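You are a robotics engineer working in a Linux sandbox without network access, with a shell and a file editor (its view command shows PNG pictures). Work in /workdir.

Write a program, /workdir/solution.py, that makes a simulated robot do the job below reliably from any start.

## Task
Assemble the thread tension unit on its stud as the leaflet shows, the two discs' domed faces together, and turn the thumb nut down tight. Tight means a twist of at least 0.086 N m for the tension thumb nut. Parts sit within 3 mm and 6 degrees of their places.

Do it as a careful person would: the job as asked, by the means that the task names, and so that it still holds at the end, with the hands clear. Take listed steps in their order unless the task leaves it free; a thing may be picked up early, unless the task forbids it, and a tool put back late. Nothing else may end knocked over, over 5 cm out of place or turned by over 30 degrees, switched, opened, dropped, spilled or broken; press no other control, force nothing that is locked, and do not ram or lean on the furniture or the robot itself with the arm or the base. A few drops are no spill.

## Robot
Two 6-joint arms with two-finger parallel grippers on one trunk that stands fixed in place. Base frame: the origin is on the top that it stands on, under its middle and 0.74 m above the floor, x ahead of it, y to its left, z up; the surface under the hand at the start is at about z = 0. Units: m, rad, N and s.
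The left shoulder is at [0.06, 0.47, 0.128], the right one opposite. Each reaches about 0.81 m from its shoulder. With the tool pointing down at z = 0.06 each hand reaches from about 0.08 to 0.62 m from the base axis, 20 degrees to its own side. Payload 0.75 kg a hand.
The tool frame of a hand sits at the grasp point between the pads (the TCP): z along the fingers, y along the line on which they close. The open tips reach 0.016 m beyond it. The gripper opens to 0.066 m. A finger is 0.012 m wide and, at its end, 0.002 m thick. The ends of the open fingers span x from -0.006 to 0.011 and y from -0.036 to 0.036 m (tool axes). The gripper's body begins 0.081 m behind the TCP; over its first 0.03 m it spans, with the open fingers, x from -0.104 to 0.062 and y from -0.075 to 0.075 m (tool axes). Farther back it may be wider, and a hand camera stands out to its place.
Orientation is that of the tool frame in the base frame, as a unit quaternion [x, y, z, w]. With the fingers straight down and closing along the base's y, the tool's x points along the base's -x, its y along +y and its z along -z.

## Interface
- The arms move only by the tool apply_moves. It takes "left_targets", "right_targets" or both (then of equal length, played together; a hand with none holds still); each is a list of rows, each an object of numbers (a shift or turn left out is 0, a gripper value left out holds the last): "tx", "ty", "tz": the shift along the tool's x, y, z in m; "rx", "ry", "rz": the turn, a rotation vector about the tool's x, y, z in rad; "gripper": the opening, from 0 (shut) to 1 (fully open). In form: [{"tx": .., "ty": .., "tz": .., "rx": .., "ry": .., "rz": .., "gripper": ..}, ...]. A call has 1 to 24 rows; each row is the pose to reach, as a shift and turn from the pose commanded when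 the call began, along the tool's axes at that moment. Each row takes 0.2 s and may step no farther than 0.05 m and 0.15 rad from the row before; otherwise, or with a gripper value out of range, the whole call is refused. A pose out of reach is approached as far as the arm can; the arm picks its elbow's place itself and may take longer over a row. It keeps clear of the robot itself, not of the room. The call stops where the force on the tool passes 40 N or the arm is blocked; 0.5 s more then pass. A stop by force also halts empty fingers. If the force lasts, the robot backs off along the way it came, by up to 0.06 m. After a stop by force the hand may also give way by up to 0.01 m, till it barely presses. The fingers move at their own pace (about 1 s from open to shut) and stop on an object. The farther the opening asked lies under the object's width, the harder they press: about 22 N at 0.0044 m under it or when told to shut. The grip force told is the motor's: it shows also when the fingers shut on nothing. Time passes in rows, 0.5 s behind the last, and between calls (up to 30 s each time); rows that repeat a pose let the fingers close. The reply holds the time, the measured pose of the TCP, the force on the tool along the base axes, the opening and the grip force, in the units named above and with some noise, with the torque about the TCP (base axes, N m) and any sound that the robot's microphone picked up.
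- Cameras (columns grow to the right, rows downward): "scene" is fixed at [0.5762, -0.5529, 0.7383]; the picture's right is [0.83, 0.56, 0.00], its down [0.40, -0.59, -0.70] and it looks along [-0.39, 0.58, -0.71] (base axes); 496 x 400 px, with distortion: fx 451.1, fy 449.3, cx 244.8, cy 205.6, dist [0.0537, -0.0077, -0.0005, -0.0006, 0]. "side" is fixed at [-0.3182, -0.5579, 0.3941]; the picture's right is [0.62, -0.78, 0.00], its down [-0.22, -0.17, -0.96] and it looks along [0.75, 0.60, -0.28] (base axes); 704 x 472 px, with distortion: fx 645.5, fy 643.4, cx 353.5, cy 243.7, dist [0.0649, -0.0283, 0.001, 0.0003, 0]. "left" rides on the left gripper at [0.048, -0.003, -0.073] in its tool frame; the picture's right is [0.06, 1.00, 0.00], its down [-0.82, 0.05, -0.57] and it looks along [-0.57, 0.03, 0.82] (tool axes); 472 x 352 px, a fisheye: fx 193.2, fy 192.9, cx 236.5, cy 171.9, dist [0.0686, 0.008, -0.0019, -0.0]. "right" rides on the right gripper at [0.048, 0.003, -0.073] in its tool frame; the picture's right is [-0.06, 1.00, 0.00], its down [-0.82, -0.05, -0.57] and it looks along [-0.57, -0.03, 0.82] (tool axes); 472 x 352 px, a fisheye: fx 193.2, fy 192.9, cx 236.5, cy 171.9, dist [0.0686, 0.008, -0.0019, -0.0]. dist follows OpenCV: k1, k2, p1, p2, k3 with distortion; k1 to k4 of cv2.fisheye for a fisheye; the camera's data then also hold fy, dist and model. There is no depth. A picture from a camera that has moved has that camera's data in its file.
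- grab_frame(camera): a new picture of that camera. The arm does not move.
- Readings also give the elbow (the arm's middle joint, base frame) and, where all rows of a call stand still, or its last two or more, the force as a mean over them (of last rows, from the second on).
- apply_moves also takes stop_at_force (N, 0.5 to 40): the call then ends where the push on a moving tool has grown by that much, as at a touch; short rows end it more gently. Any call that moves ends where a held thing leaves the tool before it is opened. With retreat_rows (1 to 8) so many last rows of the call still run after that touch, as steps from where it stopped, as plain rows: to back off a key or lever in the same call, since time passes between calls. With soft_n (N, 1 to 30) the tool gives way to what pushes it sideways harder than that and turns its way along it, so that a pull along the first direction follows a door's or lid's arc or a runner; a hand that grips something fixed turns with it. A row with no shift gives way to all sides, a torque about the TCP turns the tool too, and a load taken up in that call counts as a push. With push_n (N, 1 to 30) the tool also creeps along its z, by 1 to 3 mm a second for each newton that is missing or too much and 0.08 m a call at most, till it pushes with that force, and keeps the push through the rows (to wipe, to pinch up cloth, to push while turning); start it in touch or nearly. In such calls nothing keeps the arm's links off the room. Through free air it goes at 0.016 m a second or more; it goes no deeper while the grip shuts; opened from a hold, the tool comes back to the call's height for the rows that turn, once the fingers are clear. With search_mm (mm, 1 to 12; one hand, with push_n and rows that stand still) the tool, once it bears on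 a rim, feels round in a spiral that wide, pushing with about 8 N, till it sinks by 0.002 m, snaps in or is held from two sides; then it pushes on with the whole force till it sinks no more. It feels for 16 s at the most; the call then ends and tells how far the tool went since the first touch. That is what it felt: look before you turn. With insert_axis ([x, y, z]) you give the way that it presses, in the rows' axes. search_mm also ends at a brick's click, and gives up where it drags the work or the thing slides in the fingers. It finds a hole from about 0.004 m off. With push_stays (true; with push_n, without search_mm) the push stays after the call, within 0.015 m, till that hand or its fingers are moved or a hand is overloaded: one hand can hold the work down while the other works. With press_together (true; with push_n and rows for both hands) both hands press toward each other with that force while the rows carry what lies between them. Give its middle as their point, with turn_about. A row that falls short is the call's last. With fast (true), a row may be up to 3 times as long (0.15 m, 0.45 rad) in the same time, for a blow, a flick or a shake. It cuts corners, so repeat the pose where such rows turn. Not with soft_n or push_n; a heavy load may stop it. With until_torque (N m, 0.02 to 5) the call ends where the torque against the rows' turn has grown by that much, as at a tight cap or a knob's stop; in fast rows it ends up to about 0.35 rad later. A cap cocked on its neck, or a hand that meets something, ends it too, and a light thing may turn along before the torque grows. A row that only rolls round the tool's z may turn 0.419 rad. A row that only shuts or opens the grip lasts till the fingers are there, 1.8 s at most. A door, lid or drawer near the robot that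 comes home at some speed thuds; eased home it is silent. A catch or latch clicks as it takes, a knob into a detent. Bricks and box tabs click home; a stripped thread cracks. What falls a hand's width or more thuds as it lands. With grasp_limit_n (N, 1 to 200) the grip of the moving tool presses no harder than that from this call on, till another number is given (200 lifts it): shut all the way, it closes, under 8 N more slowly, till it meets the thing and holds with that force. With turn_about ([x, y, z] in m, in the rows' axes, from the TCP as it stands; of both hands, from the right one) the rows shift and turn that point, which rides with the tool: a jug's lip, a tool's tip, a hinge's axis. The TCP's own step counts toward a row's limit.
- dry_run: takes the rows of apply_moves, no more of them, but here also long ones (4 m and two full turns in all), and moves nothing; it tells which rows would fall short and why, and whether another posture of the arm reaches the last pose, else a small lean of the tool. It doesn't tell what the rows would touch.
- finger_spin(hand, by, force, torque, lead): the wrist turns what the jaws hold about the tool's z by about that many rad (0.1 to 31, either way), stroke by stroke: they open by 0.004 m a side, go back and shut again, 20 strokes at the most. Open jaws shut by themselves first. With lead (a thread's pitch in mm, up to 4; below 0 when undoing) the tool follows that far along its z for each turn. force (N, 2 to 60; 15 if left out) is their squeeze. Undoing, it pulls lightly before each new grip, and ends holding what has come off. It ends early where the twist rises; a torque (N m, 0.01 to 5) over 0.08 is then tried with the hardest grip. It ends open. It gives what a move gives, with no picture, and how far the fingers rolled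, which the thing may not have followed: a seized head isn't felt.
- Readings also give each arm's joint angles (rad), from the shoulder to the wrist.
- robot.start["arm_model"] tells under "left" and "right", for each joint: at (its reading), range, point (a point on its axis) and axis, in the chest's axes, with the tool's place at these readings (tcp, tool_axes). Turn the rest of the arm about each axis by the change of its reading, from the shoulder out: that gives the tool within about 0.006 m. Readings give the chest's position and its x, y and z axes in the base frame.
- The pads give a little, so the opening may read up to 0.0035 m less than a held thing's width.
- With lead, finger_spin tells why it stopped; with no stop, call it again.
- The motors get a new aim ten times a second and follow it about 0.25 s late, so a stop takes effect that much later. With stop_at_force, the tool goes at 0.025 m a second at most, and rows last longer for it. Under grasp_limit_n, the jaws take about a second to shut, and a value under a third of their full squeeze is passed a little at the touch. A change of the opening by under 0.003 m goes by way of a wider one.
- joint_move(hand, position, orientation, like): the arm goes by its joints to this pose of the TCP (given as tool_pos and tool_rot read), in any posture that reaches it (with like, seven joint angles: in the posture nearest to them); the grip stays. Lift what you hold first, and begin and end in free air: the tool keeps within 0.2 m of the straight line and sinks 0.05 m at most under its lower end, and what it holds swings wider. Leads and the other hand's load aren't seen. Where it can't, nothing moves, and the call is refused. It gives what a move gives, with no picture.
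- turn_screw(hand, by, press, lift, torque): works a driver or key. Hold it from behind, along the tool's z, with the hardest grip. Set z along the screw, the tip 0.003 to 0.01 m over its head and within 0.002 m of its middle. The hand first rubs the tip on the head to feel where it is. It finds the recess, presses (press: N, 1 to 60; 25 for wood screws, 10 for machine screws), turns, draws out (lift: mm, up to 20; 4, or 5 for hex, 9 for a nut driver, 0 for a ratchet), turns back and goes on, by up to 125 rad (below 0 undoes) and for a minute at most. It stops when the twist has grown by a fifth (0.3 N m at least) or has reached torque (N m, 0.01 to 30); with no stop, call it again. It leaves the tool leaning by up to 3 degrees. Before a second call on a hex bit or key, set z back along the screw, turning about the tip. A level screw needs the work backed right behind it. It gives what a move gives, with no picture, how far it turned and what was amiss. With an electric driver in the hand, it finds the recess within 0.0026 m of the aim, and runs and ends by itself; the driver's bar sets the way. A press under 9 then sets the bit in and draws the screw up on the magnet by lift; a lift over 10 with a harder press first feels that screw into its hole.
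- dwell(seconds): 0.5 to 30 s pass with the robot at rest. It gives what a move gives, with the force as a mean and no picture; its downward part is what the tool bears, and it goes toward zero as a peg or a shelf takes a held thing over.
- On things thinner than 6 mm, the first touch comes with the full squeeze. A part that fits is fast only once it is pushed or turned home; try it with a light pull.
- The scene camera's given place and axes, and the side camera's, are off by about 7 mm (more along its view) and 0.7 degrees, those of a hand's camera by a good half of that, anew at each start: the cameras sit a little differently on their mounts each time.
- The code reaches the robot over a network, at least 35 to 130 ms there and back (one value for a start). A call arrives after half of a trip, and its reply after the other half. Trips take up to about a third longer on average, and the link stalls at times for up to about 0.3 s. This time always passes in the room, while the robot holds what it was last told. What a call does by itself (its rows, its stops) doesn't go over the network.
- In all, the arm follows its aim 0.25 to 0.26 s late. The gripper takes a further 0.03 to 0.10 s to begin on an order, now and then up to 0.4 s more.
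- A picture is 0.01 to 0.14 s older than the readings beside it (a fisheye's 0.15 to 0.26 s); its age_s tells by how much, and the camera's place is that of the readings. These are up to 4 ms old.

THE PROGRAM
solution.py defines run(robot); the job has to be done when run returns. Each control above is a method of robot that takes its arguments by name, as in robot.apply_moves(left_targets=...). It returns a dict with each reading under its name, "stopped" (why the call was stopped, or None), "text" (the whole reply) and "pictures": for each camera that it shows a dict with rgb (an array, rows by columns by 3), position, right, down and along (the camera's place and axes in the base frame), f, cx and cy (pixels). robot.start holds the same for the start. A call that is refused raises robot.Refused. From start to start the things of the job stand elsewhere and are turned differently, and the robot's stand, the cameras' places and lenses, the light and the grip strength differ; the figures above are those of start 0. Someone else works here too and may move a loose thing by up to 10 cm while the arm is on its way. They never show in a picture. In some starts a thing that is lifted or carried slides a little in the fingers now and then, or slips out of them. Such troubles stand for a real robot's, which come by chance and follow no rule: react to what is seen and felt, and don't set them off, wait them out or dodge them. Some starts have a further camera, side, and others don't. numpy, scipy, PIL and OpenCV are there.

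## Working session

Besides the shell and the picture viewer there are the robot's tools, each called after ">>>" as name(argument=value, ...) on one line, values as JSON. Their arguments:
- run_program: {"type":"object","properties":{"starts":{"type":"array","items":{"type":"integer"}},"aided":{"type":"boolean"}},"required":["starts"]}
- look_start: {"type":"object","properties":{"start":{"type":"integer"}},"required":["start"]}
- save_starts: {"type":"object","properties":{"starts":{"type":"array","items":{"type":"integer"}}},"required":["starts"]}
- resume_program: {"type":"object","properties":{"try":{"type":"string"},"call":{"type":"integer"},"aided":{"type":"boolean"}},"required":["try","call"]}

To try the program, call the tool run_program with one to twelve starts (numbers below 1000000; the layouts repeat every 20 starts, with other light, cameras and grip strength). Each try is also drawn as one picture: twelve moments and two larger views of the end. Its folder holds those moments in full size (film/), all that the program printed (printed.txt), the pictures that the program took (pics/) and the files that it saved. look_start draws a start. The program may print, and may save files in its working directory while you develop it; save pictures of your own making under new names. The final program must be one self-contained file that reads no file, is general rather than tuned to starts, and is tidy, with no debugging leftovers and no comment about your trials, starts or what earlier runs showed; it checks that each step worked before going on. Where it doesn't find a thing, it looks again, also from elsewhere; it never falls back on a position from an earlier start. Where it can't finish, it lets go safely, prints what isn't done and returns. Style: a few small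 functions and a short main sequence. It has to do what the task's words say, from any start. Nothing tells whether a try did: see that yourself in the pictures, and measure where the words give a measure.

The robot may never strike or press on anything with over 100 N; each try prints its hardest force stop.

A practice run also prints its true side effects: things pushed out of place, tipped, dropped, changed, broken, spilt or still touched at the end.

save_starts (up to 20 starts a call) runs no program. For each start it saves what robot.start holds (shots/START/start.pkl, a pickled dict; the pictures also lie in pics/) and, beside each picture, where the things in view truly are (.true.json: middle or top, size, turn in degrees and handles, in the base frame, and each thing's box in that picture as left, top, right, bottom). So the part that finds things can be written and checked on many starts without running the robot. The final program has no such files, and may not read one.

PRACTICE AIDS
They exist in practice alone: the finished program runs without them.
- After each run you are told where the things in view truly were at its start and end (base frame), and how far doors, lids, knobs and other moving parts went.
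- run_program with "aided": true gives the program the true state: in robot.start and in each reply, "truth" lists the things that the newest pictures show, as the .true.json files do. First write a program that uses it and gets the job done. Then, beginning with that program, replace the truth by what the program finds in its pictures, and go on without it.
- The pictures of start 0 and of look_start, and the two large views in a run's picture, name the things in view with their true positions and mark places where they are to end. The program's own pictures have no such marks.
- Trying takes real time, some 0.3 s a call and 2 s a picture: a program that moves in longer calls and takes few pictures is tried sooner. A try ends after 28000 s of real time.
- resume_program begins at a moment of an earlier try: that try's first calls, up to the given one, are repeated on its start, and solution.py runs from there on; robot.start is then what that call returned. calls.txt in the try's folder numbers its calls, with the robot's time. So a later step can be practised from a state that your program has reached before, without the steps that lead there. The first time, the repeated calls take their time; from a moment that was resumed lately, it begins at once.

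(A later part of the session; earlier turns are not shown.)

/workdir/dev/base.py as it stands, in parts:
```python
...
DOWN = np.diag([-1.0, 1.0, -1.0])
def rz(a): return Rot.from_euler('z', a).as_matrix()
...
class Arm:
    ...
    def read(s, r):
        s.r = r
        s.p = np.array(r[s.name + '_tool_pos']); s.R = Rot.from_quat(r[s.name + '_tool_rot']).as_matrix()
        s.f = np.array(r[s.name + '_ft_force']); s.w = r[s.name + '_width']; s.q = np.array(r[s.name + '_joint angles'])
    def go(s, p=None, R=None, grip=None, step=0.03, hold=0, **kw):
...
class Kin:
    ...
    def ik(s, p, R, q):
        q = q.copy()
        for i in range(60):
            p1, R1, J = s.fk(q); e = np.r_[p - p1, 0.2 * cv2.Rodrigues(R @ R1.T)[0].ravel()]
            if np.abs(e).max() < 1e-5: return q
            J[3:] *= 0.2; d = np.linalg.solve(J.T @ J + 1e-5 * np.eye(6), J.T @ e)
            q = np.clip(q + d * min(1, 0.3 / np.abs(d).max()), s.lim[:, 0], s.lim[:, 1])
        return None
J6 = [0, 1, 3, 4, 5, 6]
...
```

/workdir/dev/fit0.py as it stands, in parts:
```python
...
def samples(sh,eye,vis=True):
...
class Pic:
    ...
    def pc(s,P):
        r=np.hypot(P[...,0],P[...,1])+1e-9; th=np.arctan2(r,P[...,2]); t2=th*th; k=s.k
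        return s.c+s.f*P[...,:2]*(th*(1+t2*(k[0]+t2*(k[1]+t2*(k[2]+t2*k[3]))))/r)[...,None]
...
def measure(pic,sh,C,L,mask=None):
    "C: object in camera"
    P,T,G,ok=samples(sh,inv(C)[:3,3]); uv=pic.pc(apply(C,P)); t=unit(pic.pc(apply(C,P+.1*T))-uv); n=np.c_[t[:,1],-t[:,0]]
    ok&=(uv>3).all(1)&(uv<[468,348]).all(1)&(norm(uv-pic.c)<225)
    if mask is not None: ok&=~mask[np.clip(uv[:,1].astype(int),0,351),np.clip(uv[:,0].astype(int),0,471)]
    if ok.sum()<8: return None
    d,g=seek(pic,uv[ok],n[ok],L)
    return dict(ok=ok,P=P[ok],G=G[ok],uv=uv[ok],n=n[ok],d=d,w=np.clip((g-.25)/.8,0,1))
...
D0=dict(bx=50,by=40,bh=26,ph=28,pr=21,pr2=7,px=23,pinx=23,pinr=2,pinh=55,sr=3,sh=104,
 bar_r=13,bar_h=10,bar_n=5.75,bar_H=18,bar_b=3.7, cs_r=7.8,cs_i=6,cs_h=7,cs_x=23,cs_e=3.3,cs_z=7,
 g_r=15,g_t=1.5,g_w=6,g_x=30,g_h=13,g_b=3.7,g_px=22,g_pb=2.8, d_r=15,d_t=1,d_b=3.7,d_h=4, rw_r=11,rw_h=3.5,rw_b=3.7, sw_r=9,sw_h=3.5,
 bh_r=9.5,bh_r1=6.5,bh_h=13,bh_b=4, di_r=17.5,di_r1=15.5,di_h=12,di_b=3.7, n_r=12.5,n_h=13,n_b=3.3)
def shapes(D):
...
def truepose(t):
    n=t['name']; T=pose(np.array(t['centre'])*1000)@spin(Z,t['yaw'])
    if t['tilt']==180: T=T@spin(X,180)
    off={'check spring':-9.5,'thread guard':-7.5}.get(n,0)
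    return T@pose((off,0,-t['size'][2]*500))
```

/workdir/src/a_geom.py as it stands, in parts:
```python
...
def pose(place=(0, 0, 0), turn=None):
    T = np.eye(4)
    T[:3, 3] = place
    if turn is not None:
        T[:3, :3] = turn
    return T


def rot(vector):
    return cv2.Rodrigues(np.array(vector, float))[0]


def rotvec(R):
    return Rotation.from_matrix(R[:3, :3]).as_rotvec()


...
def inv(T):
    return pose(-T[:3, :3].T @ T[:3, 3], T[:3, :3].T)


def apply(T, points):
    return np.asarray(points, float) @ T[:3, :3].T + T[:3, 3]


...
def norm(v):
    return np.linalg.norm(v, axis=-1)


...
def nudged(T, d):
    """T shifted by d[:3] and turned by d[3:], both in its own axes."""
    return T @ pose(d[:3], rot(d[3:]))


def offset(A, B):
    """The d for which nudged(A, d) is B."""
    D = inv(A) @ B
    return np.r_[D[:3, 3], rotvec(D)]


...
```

View /workdir/v/a.png

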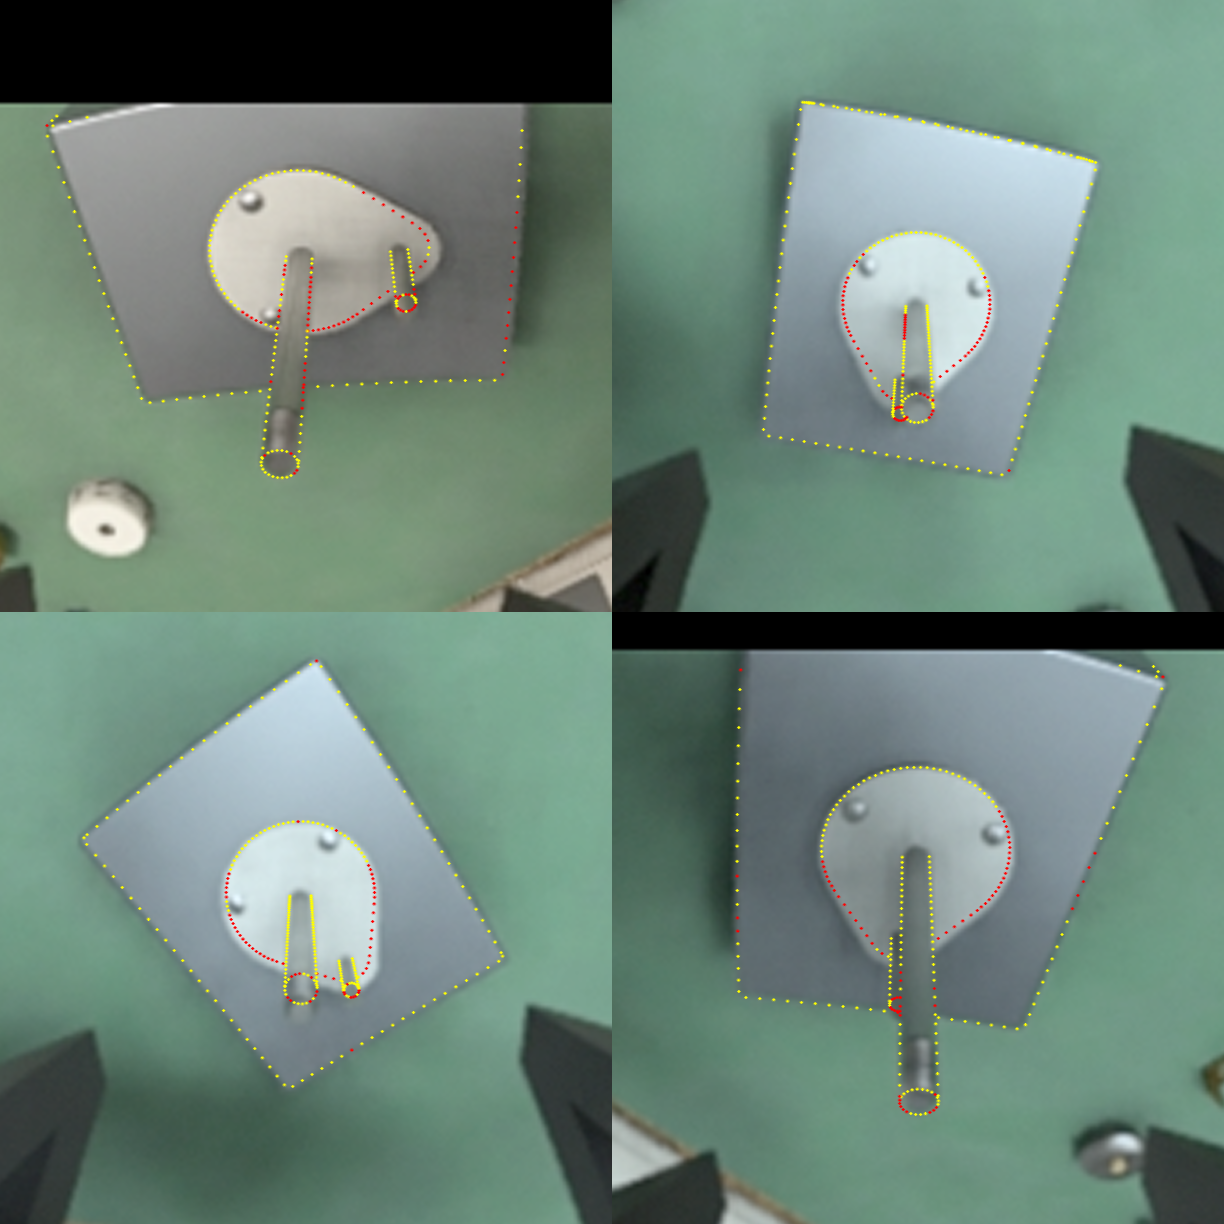

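```bash
cd /workdir; cat > dev/ba.py <<'E'
exec(open('/workdir/dev/fit0.py').read())
import sys,scipy.sparse as sp, scipy.sparse.linalg as spl
log=pickle.load(open(sys.argv[1],'rb'))
D=dict(D0); D.update(pr=21.5,pr2=8.5,px=24,pinx=23.5,pinh=56)
try: D.update(pickle.load(open('dev/dims.pkl','rb')))
except Exception: pass
objs={}
for l in log:
    for t in l['truth']:
        if t['name'] in shapes(D): objs[(t['name'],tuple(t['centre']))]=truepose(t)
keys=list(objs); O0=[objs[k] for k in keys]; O=list(O0)
pics=[Pic(l['pic']) for l in log]
masks={}
for a in ('left','right'):
    st=np.array([p.rgb.max(2) for p,l in zip(pics,log) if l['arm']==a])
    masks[a]=cv2.dilate((np.percentile(st,60,axis=0)<55).astype(np.uint8),np.ones((9,9),np.uint8))>0
    cv2.imwrite(f'v/mask_{a}.png',masks[a]*255)
S=shapes(D)
W=[inv(p.T) for p in pics]  # world in camera
def blob_init(i):
    # coarse: shift search maximising edge support
    pic=pics[i]; P=[]; 
    for k,o in zip(keys,O):
        C=W[i]@o; p,t,g,ok=samples(S[k[0]],inv(C)[:3,3]); P.append(apply(o,p[ok&(g%100<2)|ok&('block' in k[0])]))
    P=np.concatenate(P); f=np.log(pic.im+8); f=f[...,1]-(f[...,0]+f[...,2])/2; f=cv2.GaussianBlur(f,(0,0),1.5)
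    g=np.hypot(cv2.Sobel(f,-1,1,0),cv2.Sobel(f,-1,0,1)); g=np.minimum(g,.5); g[masks[log[i]['arm']]]=0
    def sc(d):
        uv=pic.pc(apply(nudged(pose(),d)@W[i],P)).round().astype(int); ok=(uv>=0).all(1)&(uv<[472,352]).all(1)
        return g[uv[ok,1],uv[ok,0]].sum()
    rng=np.random.default_rng(0); mu=np.zeros(6); sg=np.array([5,5,7,.025,.025,.025])
    for it in range(12):
        c=mu+sg*rng.standard_normal((250,6)); s=np.array([sc(d) for d in c]); b=c[np.argsort(-s)[:20]]; mu=b.mean(0); sg=.5*sg+.5*b.std(0)
    W[i]=nudged(pose(),mu)@W[i]
for i in range(len(pics)): blob_init(i)
names=list(D); nd=len(names); fixed={'bx':1e-3,'by':1e-3,'sh':.4}
for it,L in enumerate((5,4,3,2,2,2)):
    S=shapes(D); Sd=[shapes({**D,n:D[n]+1e-3}) for n in names]
    N=6*len(pics)+6*len(keys)+nd; H=np.zeros((N,N)); b=np.zeros(N); MS={}
    for i,pic in enumerate(pics):
        for j,k in enumerate(keys):
            C=W[i]@O[j]
            if norm(C[:3,3])>330 or C[2,3]<20: continue
            m=measure(pic,S[k[0]],C,L,masks[log[i]['arm']])
            if m is None: continue
            MS[i,j]=m
            f=lambda C,P:((pic.pc(apply(C,P))-m['uv'])*m['n']).sum(1)
            J=[f(nudged(pose(),e)@C,m['P'])/1e-4 for e in np.eye(6)*1e-4]+[f(nudged(C,e),m['P'])/1e-4 for e in np.eye(6)*1e-4]
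            idx=list(range(6*i,6*i+6))+list(range(6*len(pics)+6*j,6*len(pics)+6*j+6))
            if it>0:
              P0=samples(S[k[0]],inv(C)[:3,3],False)[0]
              for q,s in enumerate(Sd):
                pre=names[q].split('_')[0] if '_' in names[q] else 'blk'
                if pre!={'tension stud block':'blk','spring barrel':'bar','check spring':'cs','thread guard':'g','tension disc':'d','release washer':'rw','stop washer':'sw','beehive spring':'bh','numbered dial':'di','tension thumb nut':'n'}[k[0]]: continue
                P=samples(s[k[0]],inv(C)[:3,3],False)[0]
                if P.shape==P0.shape: J.append(f(C,P[m['ok']])/1e-3); idx.append(N-nd+q)
            J=np.array(J).T; s=.2*L; w=m['w']/(1+(m['d']/s)**2)/s**2/4*min(1,(120/norm(C[:3,3]))**2)
            H[np.ix_(idx,idx)]+=J.T*w@J; b[idx]+=J.T*w@m['d']
    for i in range(len(pics)): H[range(6*i,6*i+6),range(6*i,6*i+6)]+=1/np.array([5,5,5,.03,.03,.03])**2
    for j,k in enumerate(keys):
        ix=np.arange(6)+6*len(pics)+6*j; w=1/np.array([.3,.3,.3 if k[0] in('check spring','tension disc','release washer','stop washer') else .03,.001,.001,.006])**2
        if k[0] in('check spring','thread guard'): w[0]=1
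        H[ix,ix]+=w; b[ix]-=w*offset(O0[j],O[j])
    for q,n in enumerate(names): H[N-nd+q,N-nd+q]+=1/fixed.get(n,1)**2
    x=np.linalg.solve(H,b)
    for i in range(len(pics)): W[i]=nudged(pose(),x[6*i:6*i+6])@W[i]
    for j in range(len(keys)): O[j]=nudged(O[j],x[6*len(pics)+6*j:][:6])
    for q,n in enumerate(names): D[n]+=x[N-nd+q]
    print(it,np.mean([np.mean(abs(m['d'])<.5) for m in MS.values()]),flush=True)
print({n:round(float(v),2) for n,v in D.items()})
for j,k in enumerate(keys): print(k[0],offset(O0[j],O[j]))
cov=np.linalg.inv(H)
out=[dict(arm=l['arm'],tag=l['tag'],q=l['q'],read=p.T,true=inv(W[i]),cov=cov[6*i:6*i+6,6*i:6*i+6],p=l['p'],R=l['R'],f=l['f']) for i,(l,p) in enumerate(zip(log,pics))]
pickle.dump((out,D,keys,O,MS),open(sys.argv[2],'wb'))
E
time python3 dev/ba.py runs/005_start0/log.pkl dev/ba0.pkl; cat > dev/t4.py <<'E'
exec(open('dev/fit0.py').read())
out,D,keys,O,MS=pickle.load(open('dev/ba0.pkl','rb'))
for o in out:
    tool=pose(o['p']*1000,o['R']); M=inv(tool)@o['read']; tt=o['true']@inv(M)
    print(o['arm'][0],o['tag'][-14:].rjust(14),(tt[:3,3]-tool[:3,3]).round(1),np.degrees(rotvec(tt[:3,:3]@tool[:3,:3].T)).round(2),np.sqrt(np.diag(o['cov']))[:3].round(2))
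E
python3 dev/t4.py
```

```text
0 0.31259835745205805
1 0.39118830218193407
2 0.48625107191443306
3 0.5534380241949792
4 0.5744941744454273
5 0.5877720147656347
{'bx': 50.0, 'by': 40.0, 'bh': 25.74, 'ph': 29.55, 'pr': 21.34, 'pr2': 8.8, 'px': 22.69, 'pinx': 22.29, 'pinr': 1.85, 'pinh': 57.18, 'sr': 2.98, 'sh': 103.3, 'bar_r': 12.86, 'bar_h': 9.27, 'bar_n': 5.16, 'bar_H': 17.16, 'bar_b': 3.41, 'cs_r': 7.32, 'cs_i': 5.71, 'cs_h': 7.16, 'cs_x': 22.4, 'cs_e': 3.46, 'cs_z': 6.76, 'g_r': 14.65, 'g_t': 1.5, 'g_w': 5.87, 'g_x': 29.8, 'g_h': 12.03, 'g_b': 3.75, 'g_px': 21.8, 'g_pb': 2.79, 'd_r': 14.97, 'd_t': 0.7, 'd_b': 3.82, 'd_h': 3.32, 'rw_r': 10.63, 'rw_h': 2.66, 'rw_b': 3.53, 'sw_r': 9.0, 'sw_h': 2.62, 'bh_r': 9.61, 'bh_r1': 6.01, 'bh_h': 11.92, 'bh_b': 4.25, 'di_r': 17.14, 'di_r1': 15.08, 'di_h': 11.48, 'di_b': 3.2, 'n_r': 12.5, 'n_h': 11.6, 'n_b': 3.01}
tension stud block [0.269 0.103 0.006 0.    0.    0.   ]
spring barrel [-0.027  0.028  0.005  0.    -0.    -0.   ]
check spring [ 0.28   0.007  0.049 -0.    -0.    -0.002]
thread guard [ 0.385  0.219 -0.006 -0.     0.     0.007]
tension disc [-0.297 -0.067  0.052  0.    -0.    -0.   ]
tension disc [-0.02   0.048  0.241 -0.    -0.    -0.   ]
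release washer [-0.06  -0.151  0.185 -0.     0.    -0.   ]
beehive spring [ 0.252  0.418  0.003  0.    -0.     0.   ]
stop washer [ 0.113 -0.112  0.059  0.     0.     0.   ]
numbered dial [ 0.163 -0.05  -0.006 -0.    -0.    -0.   ]
tension thumb nut [ 0.037 -0.162 -0.004 -0.     0.     0.   ]
l ng barrel high [-1.1 -2.2 -0.3] [-2.22  0.27  3.04] [1.27 1.78 1.46]
l ng barrel down [ 2.3 -2.5 -1.8] [-1.83  1.19  3.68] [0.41 0.59 0.62]
l ng barrel side [3.4 3.8 0.6] [-4.82 -1.31  3.05] [0.4  0.51 0.56]
l ing barrel top [ 0.7 -3.7 -0.9] [-0.26  1.16  3.41] [0.57 0.61 0.66]
l ck spring high [ 1.5 -5.5 -1.5] [-0.63  2.65  3.13] [1.54 2.12 0.62]
l ck spring down [-4.1  3.   0.4] [-1.28  3.3   0.06] [0.66 0.71 0.43]
l ck spring side [-7.3  9.5  7.3] [ 0.18 -0.86 -3.36] [0.63 0.69 0.52]
l eck spring top [-0.9 -3.6 -2.8] [-0.54  1.56  3.4 ] [0.43 0.53 0.33]
l ead guard high [ 0.1 -1.8 -1.8] [-1.17  2.08  2.75] [0.77 0.94 0.33]
l ead guard down [ 1.2 -2.1 -1.9] [-0.96  2.09  3.41] [0.36 0.37 0.21]
l ead guard side [-10.1   6.4  -1.3] [ 0.06  0.55 -2.07] [0.58 0.48 0.33]
l read guard top [ 0.4 -6.9 11.5] [-1.01 -1.04  3.5 ] [0.53 0.62 0.27]
l sion disc high [ 2.1 -2.1 -2.3] [-1.33  2.43  2.71] [1.15 1.31 0.85]
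l sion disc down [ 1.5 -2.1 -1.7] [-1.2   2.19  3.32] [0.41 0.39 0.27]
l sion disc side [ 6.2  1.4 -0.8] [-1.15  2.57  4.15] [0.29 0.23 0.23]
l nsion disc top [ 0.2 -1.8 -3.2] [-0.89  1.76  2.66] [0.32 0.37 0.23]
l sion disc high [ 2.8 -3.5 -2.8] [-1.26  2.53  2.91] [1.17 1.71 1.02]
l sion disc down [ 1.6 -2.4 -1.8] [-1.44  1.53  3.55] [0.32 0.38 0.28]
l sion disc side [5.6 1.9 0.2] [-2.07  1.52  4.14] [0.26 0.24 0.26]
l nsion disc top [ 0.2 -2.9 -3. ] [-0.97  1.43  2.99] [0.35 0.57 0.3 ]
l          block [2.7 0.8 1.5] [-1.54  2.79  2.86] [0.49 0.63 0.53]
r se washer high [-2.1 -0.7  7. ] [0.77 0.   1.35] [1.33 1.56 0.53]
r se washer down [-2.2 -1.1  6.8] [0.79 0.17 1.52] [0.45 0.48 0.31]
r se washer side [-5.6 -5.4  5.5] [ 0.43 -0.65  2.45] [0.36 0.37 0.28]
r ase washer top [-0.7  1.4  6.5] [0.97 0.76 1.24] [0.55 0.59 0.37]
r ve spring high [-1.3  2.   9.9] [-0.71 -0.37  1.83] [2.35 2.54 1.59]
r ve spring down [-2.4 -1.3  6. ] [ 0.27 -0.05  1.42] [0.57 0.77 0.67]
r ve spring side [-8.1 -4.2  6.1] [-0.37 -1.13  0.07] [0.45 0.45 0.39]
r ive spring top [2.  1.1 3.9] [-0.04  2.29  1.35] [0.61 1.12 0.77]
r op washer high [-1.1 -1.3  8.1] [0.77 0.36 1.25] [2.35 2.87 1.17]
r op washer down [-2.9 -1.7  7.7] [0.66 0.09 1.42] [0.77 0.96 0.86]
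r op washer side [-6.   2.8 -9. ] [-3.16  0.3  -0.95] [0.96 1.14 1.63]
r top washer top [-0.1  0.1  6. ] [1.68 0.75 1.1 ] [0.75 0.82 0.79]
r ered dial high [-1.2  0.7  5.7] [0.25 0.06 1.43] [1.88 1.82 1.09]
r ered dial down [-2.1 -1.2  6.3] [ 0.72 -0.28  1.42] [0.41 0.41 0.25]
r ered dial side [ 1.  -1.4 -3.3] [-4.08 -0.5  -1.84] [0.3  0.33 0.24]
r bered dial top [-0.1  1.2  5.4] [0.98 0.24 1.07] [0.46 0.47 0.24]
r thumb nut high [-2.5 -0.9  7.1] [ 0.66 -0.31  1.34] [1.55 1.26 0.55]
r thumb nut down [-2.8 -1.2  6.7] [ 0.46 -0.47  1.41] [0.58 0.49 0.36]
r thumb nut side [-3.9 -0.9  5.2] [-4.72  1.9   1.74] [0.39 0.46 0.27]
r  thumb nut top [-0.6  1.   5.6] [ 0.94 -0.13  1.1 ] [1.02 0.65 0.27]
r          block [-2.4 -1.5  9.1] [ 0.93 -0.12  1.56] [0.71 0.85 0.7 ]
r          block [ 0.7 -2.2  7. ] [1.07 0.08 1.3 ] [0.61 0.67 0.44]
r          block [-4.8  0.8  7.5] [ 1.15 -0.87  1.32] [0.39 0.79 0.49]
r          block [-3.9 -4.6  6.6] [ 0.83 -0.48  1.21] [0.44 0.59 0.5 ][ WARN:0@0.884] global loadsave.cpp:1063 imwrite_ Unsupported depth image for selected encoder is fallbacked to CV_8U.

real	2m20.075s
user	2m9.830s
sys	0m2.914s
```

```bash
cd /workdir; cat > dev/kin0.py <<'E'
AX={'left':np.array([-Z,Y,Y,-Z,Y,-Z]),'right':np.array([Z,Y,Y,Z,Y,Z])}
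def links(name):
    y=470 if name=='left' else -470
    return np.array([[60,y,128.],[60,y,128],[119.55,y,428],[119.55,y,628],[119.55,y,728],[119.55,y,800]]),np.array([119.55,y,927.8])
def fk(name,q):
    pts,tcp=links(name); T=np.eye(4); P,A=[],[]
    for a,pt,ax in zip(q,pts,AX[name]):
        P.append(apply(T,pt)); A.append(T[:3,:3]@ax); R=rot(ax*a); T=T@pose(pt-R@pt,R)
    return T@pose(tcp),np.array(P),np.array(A)
def grav(name,q):
    T,P,A=fk(name,q); c=[((P[1]+P[2])/2,.8,1),((P[2]+P[4])/2,.7,2),(P[4]*.6+T[:3,3]*.4,.8,4)]
    return np.array([sum(np.cross(p-P[j],-Z*m*9.81)@A[j] for p,m,k in c if k>=j or k==4) for j in range(6)])/1000
E
cat > dev/t5.py <<'E'
exec(open('dev/fit0.py').read()); exec(open('dev/kin0.py').read())
import sys
out,D,keys,O,MS=pickle.load(open(sys.argv[1],'rb'))
init={}
for arm in ('left','right'):
    oo=[o for o in out if o['arm']==arm]
    print('fk err',np.abs([offset(fk(arm,o['q'])[0],pose(o['p']*1000,o['R'])) for o in oo]).max(0))
    M=inv(pose(oo[0]['p']*1000,oo[0]['R']))@oo[0]['read']; G=[grav(arm,o['q']) for o in oo]
    def pred(x,o,g): return pose(o['p']*1000,o['R'])@inv(fk(arm,o['q'])[0])@fk(arm,o['q']+x[:6]+x[12:18]*g)[0]@nudged(M,x[6:12])
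    Ls=[np.linalg.cholesky(np.linalg.inv(o['cov']+np.diag([.15,.15,.15,.001,.001,.001])**2)).T for o in oo]
    def res(x): return np.array([L@offset(pred(x,o,g),o['true']) for o,g,L in zip(oo,G,Ls)])
    sg=np.r_[[.03]*6,3,3,3,.006,.006,.006,[.005]*3,[.02]*3]
    w=np.ones(len(oo)); x=np.zeros(18)
    for k in range(6):
        x=least_squares(lambda x:np.r_[(res(x)*w[:,None]).ravel(),x/sg],x,x_scale=sg).x
        r=norm(res(x)); w=1/(1+(r/max(4,np.median(r)))**2)
    print(arm,np.degrees(x[:6]),x[6:9],np.degrees(x[9:12]),np.degrees(x[12:]))
    for o,g,rr in zip(oo,G,r):
        e=offset(pred(x,o,g),o['true']); init[id(o)]=pred(x,o,g)
        print(o['tag'][-14:].rjust(14),round(rr,1),e[:3].round(1),np.degrees(e[3:]).round(2),g.round(1))
pickle.dump([init[id(o)] for o in out],open('dev/init.pkl','wb')); pickle.dump(D,open('dev/dims.pkl','wb'))
E
python3 dev/t5.py dev/ba0.pkl > /dev/null
sed -i 's/^for i in range(len(pics)): blob_init(i)/if len(sys.argv)>3: W=[inv(T) for T in pickle.load(open(sys.argv[3],"rb"))]\nelse:\n    for i in range(len(pics)): blob_init(i)/' dev/ba.py
python3 dev/ba.py runs/005_start0/log.pkl dev/ba0.pkl dev/init.pkl 2>/dev/null | head -7; python3 dev/t5.py dev/ba0.pkl
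```

```text
0 0.4098996545698365
1 0.527304477561167
2 0.5832979418367459
3 0.6376395159391365
4 0.6526220927978713
5 0.6604810560036342
{'bx': 50.0, 'by': 40.0, 'bh': 25.53, 'ph': 29.4, 'pr': 21.29, 'pr2': 9.08, 'px': 22.26, 'pinx': 22.16, 'pinr': 1.86, 'pinh': 58.07, 'sr': 2.97, 'sh': 102.87, 'bar_r': 12.89, 'bar_h': 9.07, 'bar_n': 4.97, 'bar_H': 17.11, 'bar_b': 3.4, 'cs_r': 6.87, 'cs_i': 5.45, 'cs_h': 7.38, 'cs_x': 22.49, 'cs_e': 3.52, 'cs_z': 7.07, 'g_r': 14.65, 'g_t': 1.5, 'g_w': 5.86, 'g_x': 29.69, 'g_h': 11.87, 'g_b': 3.74, 'g_px': 21.76, 'g_pb': 2.79, 'd_r': 14.96, 'd_t': 0.91, 'd_b': 3.82, 'd_h': 2.9, 'rw_r': 10.65, 'rw_h': 2.84, 'rw_b': 3.48, 'sw_r': 8.87, 'sw_h': 2.86, 'bh_r': 9.59, 'bh_r1': 5.81, 'bh_h': 11.67, 'bh_b': 4.43, 'di_r': 17.38, 'di_r1': 14.99, 'di_h': 11.01, 'di_b': 3.2, 'n_r': 12.5, 'n_h': 10.78, 'n_b': 3.07}
fk err [0.429 0.583 0.701 0.002 0.003 0.003]
left [-0.735 -0.199  0.058  2.692  0.482  1.513] [1.958 2.117 4.08 ] [0.092 0.28  0.097] [-0.     0.043 -0.059 -0.056 -0.083  0.   ]
ng barrel high 2.4 [-0.4 -2.4 -1.5] [-0.93  0.08  0.15] [ 0.   4.2  3.3 -0.  -0.   0. ]
ng barrel down 2.5 [0.3 1.4 0.6] [ 0.47 -0.06 -0.01] [ 0.   4.5  2.9 -0.   0.  -0. ]
ng barrel side 1.3 [-0.2  0.1  0.2] [ 0.2   0.05 -0.05] [ 0.   3.1  2.7 -0.   0.3  0. ]
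ing barrel top 4.7 [-1.   1.9 -1.5] [0.66 0.49 0.02] [ 0.   5.7  2.7 -0.  -0.3 -0. ]
ck spring high 3.1 [-0.7  3.6  1.5] [ 0.92  0.27 -0.1 ] [ 0.   4.2  3.3 -0.  -0.  -0. ]
ck spring down 2.7 [0.6 1.  0.1] [ 0.34 -0.28 -0.2 ] [ 0.   4.4  2.9 -0.   0.  -0. ]
ck spring side 3.3 [-0.3  0.4 -0.1] [ 0.07 -0.04 -0.27] [ 0.   3.1  2.7 -0.   0.4  0. ]
eck spring top 1.5 [0.2 0.4 0.2] [ 0.15 -0.04  0.02] [ 0.   5.7  2.7 -0.  -0.3  0. ]
ead guard high 3.0 [ 0.8 -1.7 -0.5] [-0.43 -0.12  0.11] [ 0.   5.7  3.3 -0.  -0.   0. ]
ead guard down 4.3 [ 0.6 -0.8 -0.7] [-0.18 -0.08  0.03] [ 0.   5.8  3.1 -0.   0.   0. ]
ead guard side 1.5 [-0.2  0.3 -0.1] [ 0.1   0.   -0.08] [0.  4.5 2.8 0.  0.3 0. ]
read guard top 4.0 [ 0.4 -1.  -0.3] [-0.16 -0.16  0.06] [ 0.   7.1  2.9  0.  -0.3 -0. ]
sion disc high 2.4 [1.3 0.3 0.8] [ 0.19 -0.13 -0.14] [ 0.   6.2  3.3  0.  -0.   0. ]
sion disc down 2.1 [ 0.3 -0.2 -0.1] [ 0.07 -0.2  -0.1 ] [0.  6.2 3.1 0.  0.  0. ]
sion disc side 2.1 [-0.4  0.3 -0.1] [0.24 0.13 0.03] [ 0.   4.9  2.9 -0.   0.3  0. ]
nsion disc top 4.0 [ 0.7 -0.4 -0.1] [-0.07 -0.32  0.12] [ 0.   7.4  3.  -0.  -0.3 -0. ]
sion disc high 3.1 [1.1 0.9 1.3] [ 0.22 -0.18  0.  ] [ 0.   5.1  3.3 -0.  -0.   0. ]
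sion disc down 1.3 [0.  0.1 0.2] [ 0.07 -0.05  0.07] [ 0.   5.2  3.  -0.   0.  -0. ]
sion disc side 1.8 [-0.2 -0.  -0. ] [ 0.01  0.08 -0.1 ] [ 0.   3.9  2.8 -0.   0.3  0. ]
nsion disc top 3.0 [0.5 0.7 0.4] [ 0.31 -0.32  0.11] [ 0.   6.5  2.8 -0.  -0.3  0. ]
         block 6.6 [-0.   0.2 -3.1] [-0.38  0.13 -0.01] [0.  6.9 3.6 0.  0.3 0. ]
fk err [1.114 0.685 0.598 0.002 0.004 0.004]
right [ 0.092 -0.703  0.953 -0.028 -0.994 -1.238] [-0.215  1.46  -6.145] [0.114 0.353 0.191] [-0.     0.041 -0.103  0.224  0.258  0.   ]
se washer high 1.9 [ 0.6  0.6 -0.4] [ 0.04 -0.04  0.06] [ 0.   4.9  3.3  0.   0.  -0. ]
se washer down 3.9 [ 0.5  0.7 -0.1] [0.05 0.13 0.  ] [0.  5.2 3.  0.  0.  0. ]
se washer side 3.9 [0.5 0.2 0.1] [-0.08  0.12  0.11] [0.  3.9 2.8 0.  0.3 0. ]
ase washer top 3.1 [-0.2  0.9  0. ] [ 0.26  0.27 -0.07] [ 0.   6.4  2.8  0.  -0.3 -0. ]
ve spring high 3.4 [-2.8 -3.7 -1.3] [-0.86  0.45  0.22] [ 0.   5.2  3.3 -0.  -0.  -0. ]
ve spring down 3.8 [0.3 1.1 0.1] [ 0.62 -0.26 -0.28] [ 0.   5.3  3.  -0.   0.  -0. ]
ve spring side 3.3 [-0.7 -0.7 -0.1] [-0.08  0.16  0.14] [ 0.   4.   2.8  0.   0.3 -0. ]
ive spring top 3.5 [-0.6  3.5  1.7] [ 1.6   0.11 -0.2 ] [ 0.   6.5  2.8 -0.  -0.3  0. ]
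op washer high 0.6 [-0.3  0.8 -0.1] [0.18 0.07 0.12] [ 0.   2.9  3.3 -0.  -0.  -0. ]
op washer down 1.0 [ 0.4  0.5 -0.5] [ 0.14 -0.11 -0.01] [ 0.   3.2  2.8 -0.   0.  -0. ]
op washer side 1.8 [ 0.   0.8 -1. ] [0.25 0.02 0.32] [0.  1.6 2.8 0.  0.4 0. ]
top washer top 2.2 [-0.4 -0.3  0.8] [-0.21  0.34  0.13] [ 0.   4.5  2.5 -0.  -0.3 -0. ]
ered dial high 2.4 [-0.4  2.   1.8] [ 0.6   0.05 -0.11] [ 0.   5.7  3.3 -0.  -0.   0. ]
ered dial down 3.0 [-0.8  0.1  0.3] [0.04 0.07 0.03] [ 0.   6.   3.1 -0.   0.   0. ]
ered dial side 3.9 [ 0.7 -0.1 -0.3] [-0.05 -0.42 -0.22] [ 0.   4.7  2.8  0.   0.3 -0. ]
bered dial top 2.0 [-0.4  0.1  0.3] [0.17 0.1  0.12] [ 0.   7.2  3.   0.  -0.3  0. ]
thumb nut high 2.3 [-0.5  0.8 -0.8] [0.21 0.1  0.06] [ 0.   4.7  3.3  0.  -0.  -0. ]
thumb nut down 1.7 [ 0.4  0.  -0.6] [ 0.05 -0.15 -0.06] [0.  4.9 2.9 0.  0.  0. ]
thumb nut side 2.7 [0.  0.  0.4] [-0.05  0.05  0.21] [ 0.   3.5  2.7 -0.   0.3 -0. ]
 thumb nut top 1.5 [0.3 0.2 0.1] [ 0.07 -0.18  0.03] [ 0.   6.1  2.8  0.  -0.3 -0. ]
         block 4.7 [-0.   1.3 -2.1] [ 0.26  0.06 -0.12] [0.  7.7 3.4 0.  0.  0. ]
         block 4.6 [-0.4 -1.4 -0.9] [-0.6  0.   0.1] [ 0.   7.7  3.4  0.  -0.  -0. ]
         block 4.8 [-0.6 -1.7 -2. ] [-0.58  0.05  0.09] [ 0.   7.7  3.4  0.  -0.  -0. ]
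         block 6.0 [-0.4 -0.7 -1.5] [-0.45  0.11  0.39] [ 0.   6.4  3.5  0.   0.3 -0. ]
```

```bash
cd /workdir; cat dev/base.py > solution.py; cat >> solution.py <<'E'
def run(robot):
    L = Arm(robot, 'left'); log=[]
    K = Kin(robot.start,'left')
    p=np.array([0.28,0.03,0.16]); Rm=rz(-0.9)@DOWN
    r=robot.joint_move(hand='left',position=list(p),orientation=list(Rot.from_matrix(Rm).as_quat())); L.read(r); L.cp,L.cR=p,Rm; print(r['text'][:300])
    q0=K.ik(p,Rm,L.q[J6])
    def rec(tag):
        qc=K.ik(L.cp,L.cR,q0); qm=K.ik(L.p,L.R,q0)
        log.append((tag,qc,qm,L.q[J6],L.f,np.array(L.r['left_wrist_torque']),L.r['time'],L.p,L.cp))
    rec('jm'); L.read(robot.dwell(seconds=1.0)); rec('dw')
    for s in [1]*4+[2]*4+[-2]*6+[-1]*8+[-.3]*6+[1]*12+[0.2]*6+[0]*3:
        q0=q0+s*np.array([0.002,0.002,0.003,0.004,0.004,0.004]); pp,RR,_=K.fk(q0); L.go(pp,RR); rec(s)
    for s in (30,-30,10,-10,60,-60):
        q0=q0+s*np.array([0.002,-0.002,-0.001,0.004,0.004,0.004]); pp,RR,_=K.fk(q0); L.go(pp,RR,step=0.02); rec(s); L.go(); rec(0); L.go(); rec(0)
    pickle.dump(log,open('log.pkl','wb'))
E
```

```text
(no output)
```

>>> run_program(starts=[0])

```text
start 0: the program ran to its end; ended at 61 s after 69 calls; force stops 0; side effects: none; picture: runs/006_start0/film.png
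truly, at the start (base frame, m): tension stud block middle [0.342, -0.021, 0.064], turned 45.0 degrees; spring barrel middle [0.359, 0.31, 0.021], turned -114.0 degrees; check spring middle [0.274, 0.205, 0.025], turned 0.0 degrees; thread guard middle [0.288, 0.117, 0.019], turned 15.0 degrees; tension disc middle [0.355, 0.14, 0.023], turned -90.0 degrees; tension disc middle [0.355, 0.22, 0.023], turned -90.0 degrees; release washer middle [0.265, -0.145, 0.023], turned -90.0 degrees; beehive spring middle [0.376, -0.243, 0.019], turned -127.0 degrees; stop washer middle [0.265, -0.3, 0.023], turned -90.0 degrees; numbered dial middle [0.355, -0.16, 0.018], turned -90.0 degrees; tension thumb nut middle [0.315, -0.209, 0.019], turned 16.0 degrees; tension unit board middle [0.35, -0.01, 0.014], turned -90.0 degrees; tension unit leaflet middle [0.615, 0.02, 0.133], turned -92.0 degrees; blue shorts middle [0.296, -0.545, 0.031]; grey mending basket middle [0.31, -0.544, 0.03], turned -90.0 degrees
truly, at the end (base frame, m): tension stud block middle [0.342, -0.021, 0.064], turned 45.0 degrees; spring barrel middle [0.359, 0.31, 0.021], turned -114.0 degrees; check spring middle [0.274, 0.205, 0.025], turned 0.0 degrees; thread guard middle [0.288, 0.117, 0.019], turned 15.0 degrees; tension disc middle [0.355, 0.14, 0.023], turned -90.0 degrees; tension disc middle [0.355, 0.22, 0.023], turned -90.0 degrees; release washer middle [0.265, -0.145, 0.023], turned -90.0 degrees; beehive spring middle [0.376, -0.243, 0.019], turned -127.0 degrees; stop washer middle [0.265, -0.3, 0.023], turned -90.0 degrees; numbered dial middle [0.355, -0.16, 0.018], turned -90.0 degrees; tension thumb nut middle [0.315, -0.209, 0.019], turned 16.0 degrees; tension unit board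 middle [0.35, -0.01, 0.014], turned -90.0 degrees; tension unit leaflet middle [0.615, 0.02, 0.133], turned -92.0 degrees; hand crank board middle [0.2, -0.01, -0.239], turned -90.0 degrees; blue shorts middle [0.296, -0.545, 0.031]; grey mending basket middle [0.31, -0.544, 0.03], turned -90.0 degrees
time: 1.4
left_tool_pos: [0.2806, 0.0309, 0.1572]
left_tool_rot: [0.432, 0.902, 0.003, -0.004]
left_ft_force: [1.7, -0.5, 3.1]
left_wrist_torque: [0.09, 0.06, -0.02]
left_width: 0.0659
left_gripper_force: 0.0
left_joint angles: [1.105, 0.49, 0.0, 1.107, 0.002, 1.557, 0.211]
left_elbow: [0.1449, 0.30
```

```bash
cd /workdir; python3 -c "
import pickle,glob,numpy as np
np.set_printoptions(precision=1,suppress=True,linewidth=200)
log=pickle.load(open(sorted(glob.glob('runs/*/log.pkl'))[-1],'rb'))
for t,qc,qm,q,f,m,tt,p,cp in log: print(t,tt,(qm-log[0][2])*1000,'e',(qc-qm)*1000,f)
"
```

```text
jm 1.4 [0. 0. 0. 0. 0. 0.] e [ 2.  -6.3  1.  -0.2 -4.7 -4.7] [ 1.7 -0.5  3.1]
dw 3.0 [-0.5  1.5  2.2  1.2 -2.1 -3.2] e [ 2.5 -7.8 -1.2 -1.4 -2.5 -1.5] [-0.6  0.1  0.8]
1 3.7 [ 2.4  3.   5.6  0.2  1.5 -0.3] e [ 1.6 -7.3 -1.6  3.7 -2.1 -0.4] [-1.   3.9 -0.2]
1 4.5 [ 4.1  2.5 10.3  5.5  0.6  1.3] e [ 1.8 -4.8 -3.4  2.4  2.7  2. ] [0.  0.  1.7]
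1 5.3 [ 5.   3.4 13.7  9.2  1.1  2.1] e [ 3.  -3.7 -3.8  2.6  6.2  5.2] [ 0.3 -1.2  0.9]
1 6.1 [ 5.4  4.7 16.5 13.8  6.2  2.4] e [ 4.5 -3.  -3.5  2.1  5.1  8.9] [0.  0.2 1. ]
2 6.9 [ 9.5  9.7 24.5 21.8 12.4 15.1] e [ 4.4 -4.  -5.6  2.   7.   4.2] [-1.7  2.3 -0.9]
2 7.7 [14.  11.4 29.8 30.9 16.3 21. ] e [ 4.  -1.6 -4.8  0.9 11.1  6.3] [0.5 0.6 1.4]
2 8.5 [17.8 23.1 31.9 39.4 34.3 30.9] e [ 4.2 -9.4 -1.   0.4  1.1  4.4] [-1.5  3.1 -0.7]
2 9.3 [20.  23.9 35.8 47.2 38.9 32. ] e [ 6.  -6.2  1.2  0.6  4.4 11.3] [1.9 0.4 1.5]
-2 10.1 [20.1 25.  34.5 45.7 40.5 32.2] e [  1.8 -11.3  -3.5  -5.9  -5.1   3. ] [-2.8  6.6 -1.5]
-2 10.9 [18.9 26.  28.7 33.4 39.7 32.3] e [ -0.9 -16.3  -3.7  -1.5 -12.3  -5. ] [-2.5  4.8 -2.4]
-2 11.7 [18.2 25.2 25.1 23.1 28.9 22.9] e [ -4.2 -19.5  -6.2   0.8  -9.6  -3.6] [-2.4  4.3 -0.7]
-2 12.5 [12.6 25.1 21.6 17.3 16.3 18.2] e [ -2.6 -23.4  -8.7  -1.5  -5.   -7. ] [-0.6  1.4 -1.3]
-2 13.5 [ 7.5 25.8 12.6  9.6 12.6  4.5] e [ -1.6 -28.1  -5.7  -1.7  -9.3  -1.3] [-2.2  2.2 -1.8]
-2 14.2 [ 1.1 25.5  9.4  2.9 -1.8 -1.7] e [  0.9 -31.8  -8.5  -3.1  -2.9  -3. ] [ 0.  -1.1 -0.6]
-1 15.0 [ 0.2 26.   3.5 -0.9 -1.  -8.7] e [ -0.2 -34.3  -5.5  -3.2  -7.6   0. ] [-1.5  2.4 -2.2]
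-1 15.8 [ 0.1 24.3 -0.3 -6.6 -6.3 -8.6] e [ -2.1 -34.6  -4.8  -1.5  -6.3  -4.1] [-1.6  2.1 -1.4]
-1 16.6 [ -2.1  24.7  -4.1 -11.9  -6.6  -8.9] e [ -1.9 -37.   -4.   -0.2 -10.1  -7.8] [-0.6 -0.3 -1.4]
-1 17.4 [ -5.9  25.   -5.6 -13.  -19.8 -23.3] e [ -0.1 -39.3  -5.4  -3.2  -0.9   2.6] [ 1.4 -4.4  0.3]
-1 18.2 [ -7.3  24.3  -5.5 -18.6 -20.1 -24.4] e [ -0.7 -40.6  -8.6  -1.6  -4.6  -0.3] [-0.5  1.2 -3.4]
-1 19.0 [ -9.4  23.4  -8.5 -23.  -25.3 -26.4] e [ -0.6 -41.7  -8.5  -1.2  -3.4  -2.3] [ 1.2 -2.4 -0.5]
-1 19.8 [ -9.7  23.2  -9.5 -29.  -32.2 -26.3] e [ -2.3 -43.5 -10.5   0.8  -0.4  -6.4] [ 2.8 -4.8 -0.4]
-1 20.6 [-15.7  22.7 -12.2 -28.4 -32.  -41.3] e [  1.7 -45.  -10.8  -3.7  -4.6   4.6] [-0.6  0.1 -1.8]
-0.3 21.4 [-15.   21.4 -11.2 -35.2 -34.2 -40.3] e [  0.4 -44.3 -12.7   1.9  -3.7   2.4] [ 0.5 -1.2 -2. ]
-0.3 22.2 [-16.   22.5 -16.1 -33.6 -31.6 -41.5] e [  0.8 -46.   -8.7  -1.   -7.4   2.4] [ 0.1 -1.  -2.1]
-0.3 23.1 [-16.   20.4 -14.6 -34.3 -35.5 -41.4] e [  0.2 -44.5 -11.1  -1.4  -4.8   1.1] [ 0.   0.3 -2.3]
-0.3 23.8 [-16.1  20.9 -17.1 -34.3 -33.5 -41.5] e [ -0.3 -45.6  -9.5  -2.6  -8.    0. ] [ 1.  -0.5 -2.5]
-0.3 25.0 [-16.9  19.5 -19.9 -37.4 -36.9 -40.5] e [ -0.1 -44.8  -7.6  -0.7  -5.7  -2.2] [ 1.  -2.7 -0.7]
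-0.3 25.8 [-16.1  19.2 -20.6 -39.8 -39.1 -39.5] e [ -1.6 -45.1  -7.8   0.5  -4.8  -4.4] [ 1.  -2.  -1.9]
1 26.6 [-16.3  15.7 -17.8 -38.9 -44.1 -41.5] e [  0.7 -39.6  -7.7   3.5   4.3   1.6] [ 2.7 -5.8  0.9]
1 27.4 [-14.3  14.8 -16.3 -34.6 -45.3 -39.7] e [  0.7 -36.7  -6.2   3.2   9.5   3.8] [ 3.4 -4.8  0.1]
1 28.2 [-12.2  15.5 -14.3 -31.6 -40.1 -28.8] e [  0.6 -35.4  -5.1   4.3   8.3  -3.1] [ 2.2 -4.6  0. ]
1 29.0 [-10.7  14.8 -12.  -26.9 -35.3 -29.3] e [  1.1 -32.7  -4.4   3.5   7.4   1.4] [ 0.6 -4.4  1. ]
1 29.8 [ -8.   12.8   1.7 -24.2 -36.6 -27.4] e [  0.4 -28.7 -15.2   4.8  12.8   3.5] [ 3.5 -4.2  2. ]
1 30.6 [ -7.5  14.6  -1.1 -18.2 -27.5 -20.2] e [  1.9 -28.5  -9.4   2.8   7.7   0.3] [ 1.3 -2.4  0.4]
1 31.4 [ -4.6  14.7  -1.5 -16.2 -21.1 -17.4] e [  0.9 -26.6  -5.9   4.8   5.2   1.5] [ 1.4 -1.5 -0.3]
1 32.1 [ -4.4  13.5   0.5 -10.1 -13.9 -17.5] e [  2.8 -23.4  -4.9   2.8   2.    5.6] [-0.2 -0.6 -0.7]
1 32.9 [-2.  14.2 -1.  -8.  -7.1 -6.2] e [  2.4 -22.1  -0.5   4.6  -0.7  -1.7] [ 0.3 -0.9 -0.5]
1 33.7 [-0.4 15.1  3.3 -3.1 -5.9 -4.8] e [  2.8 -20.9  -1.7   3.7   2.1   0.8] [ 1.2 -3.7  0.6]
1 34.5 [ 0.7 13.6  7.4  4.6 -1.9 -5.8] e [  3.7 -17.5  -2.9   0.    2.1   5.8] [ 0.4 -1.9  1.1]
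1 35.3 [ 2.4 12.8 15.2 10.5  1.9 -3.3] e [  4.  -14.7  -7.6  -1.8   2.2   7.4] [-0.3  1.2 -1. ]
0.2 36.1 [ 2.7 12.9 14.9 10.5  2.1 -3. ] e [  4.1 -14.4  -6.7  -1.    2.9   7.9] [ 0.7 -1.4  0.2]
0.2 36.9 [ 2.8 12.4 16.1 10.5  1.4 -3. ] e [  4.4 -13.5  -7.3  -0.2   4.4   8.6] [ 0.5 -1.6 -0.3]
0.2 37.7 [ 3.3 13.9 15.1 10.1  3.7 -2.3] e [  4.2 -14.6  -5.7   0.9   2.8   8.8] [ 2.1 -3.6  1.5]
0.2 38.5 [ 2.4 14.5 17.2 11.3  2.7 -3.3] e [  5.6 -14.8  -7.2   0.5   4.7  10.6] [ 0.7 -3.   1.3]
0.2 39.3 [ 7.8 14.4 17.6  9.   1.8 11.1] e [  0.6 -14.3  -7.    3.7   6.3  -3. ] [-0.1  0.8 -0.6]
0.2 40.1 [ 7.9 13.8 18.5  9.   1.5 11.1] e [  0.9 -13.3  -7.3   4.5   7.5  -2.3] [ 1.6 -1.8  1.6]
0 40.9 [ 7.6 15.  17.3 10.1  3.1  9. ] e [  1.2 -14.5  -6.2   3.3   5.9  -0.1] [ 1.2 -2.2  0.4]
0 41.7 [ 7.7 14.  19.3 13.   2.4 10.8] e [  1.1 -13.5  -8.1   0.4   6.5  -1.9] [ 0.6 -1.9  0.7]
0 42.4 [ 8.  13.3 20.8 13.   1.6 11.1] e [  0.8 -12.8  -9.6   0.4   7.3  -2.2] [ 0.6 -0.8  0.6]
30 43.8 [ 68.1 -17.4  -0.8 127.  122.7 125.7] e [  0.7 -42.1 -18.    6.4   6.3   3.2] [ 1.1 -1.1 -2.8]
0 44.6 [ 67.8 -20.2   0.7 128.5 119.9 125.4] e [  1.  -39.3 -19.5   4.9   9.1   3.5] [ 1.4 -1.9 -2.6]
0 45.4 [ 67.9 -19.9  -1.  128.5 121.1 125.6] e [  0.9 -39.6 -17.9   4.9   7.8   3.3] [ 1.  -1.2 -2. ]
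-30 46.8 [11.6  6.2 15.1 18.2  7.9 12.9] e [-2.9 -5.7 -3.9 -4.7  1.1 -4. ] [ 0.  -0.7  2.3]
0 47.6 [11.   6.5 16.  18.1  6.7 12.3] e [-2.2 -6.  -4.8 -4.7  2.2 -3.4] [-0.8 -1.3  3. ]
0 48.4 [11.2  6.6 16.7 16.6  7.  12.5] e [-2.4 -6.1 -5.6 -3.1  1.9 -3.6] [ 0.2 -0.4  2. ]
10 49.4 [27.3  7.  13.8 51.4 43.5 45.7] e [  1.5 -26.5 -12.6   2.    5.5   3.2] [-1.1  3.6 -2.2]
0 50.2 [27.8  7.  12.8 51.4 44.4 46.2] e [  1.  -26.5 -11.7   2.    4.5   2.7] [-1.6  3.4 -2.1]
0 51.0 [26.   7.3 11.7 54.1 45.5 44.4] e [  2.8 -26.8 -10.6  -0.7   3.4   4.5] [-0.6  2.6 -2.1]
-10 52.0 [13.7  7.  11.  15.8 20.7 17.8] e [ -4.9  -6.5   0.1  -2.3 -11.8  -8.9] [-0.2  0.5  1.2]
0 52.8 [13.1  6.8 11.6 14.5 18.8 17.2] e [-4.3 -6.3 -0.4 -1.1 -9.8 -8.4] [-0.4  2.2  1.3]
0 53.5 [12.9  7.  11.9 14.5 18.2 17.1] e [-4.1 -6.5 -0.7 -1.1 -9.3 -8.2] [-1.6  1.1  0.8]
60 55.6 [130.7 -78.6 -28.5 245.8 237.8 245.2] e [ -2.  -40.9 -20.3   7.7  11.1   3.7] [-0.5  0.3 -2.4]
0 56.5 [129.3 -80.  -30.7 251.3 238.4 245.1] e [ -0.5 -39.5 -18.1   2.2  10.5   3.8] [ 0.5 -1.7 -0.8]
0 57.2 [129.9 -80.6 -31.1 249.8 238.3 243. ] e [ -1.1 -38.9 -17.7   3.6  10.6   5.9] [ 1.2 -3.1 -1.2]
-60 59.2 [ 8.4  6.8 14.2 15.7 15.1  5.4] e [ 0.3 -6.3 -3.  -2.2 -6.1  3.5] [-1.5  2.4  0.1]
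0 60.0 [ 8.2  7.1 16.5 14.1 13.8  5.1] e [ 0.6 -6.6 -5.3 -0.7 -4.8  3.8] [-2.2  3.4  0.4]
0 60.8 [ 8.1  7.6 15.9 14.1 13.8  5. ] e [ 0.7 -7.1 -4.7 -0.7 -4.8  3.8] [-2.1  4.  -0.3]
```

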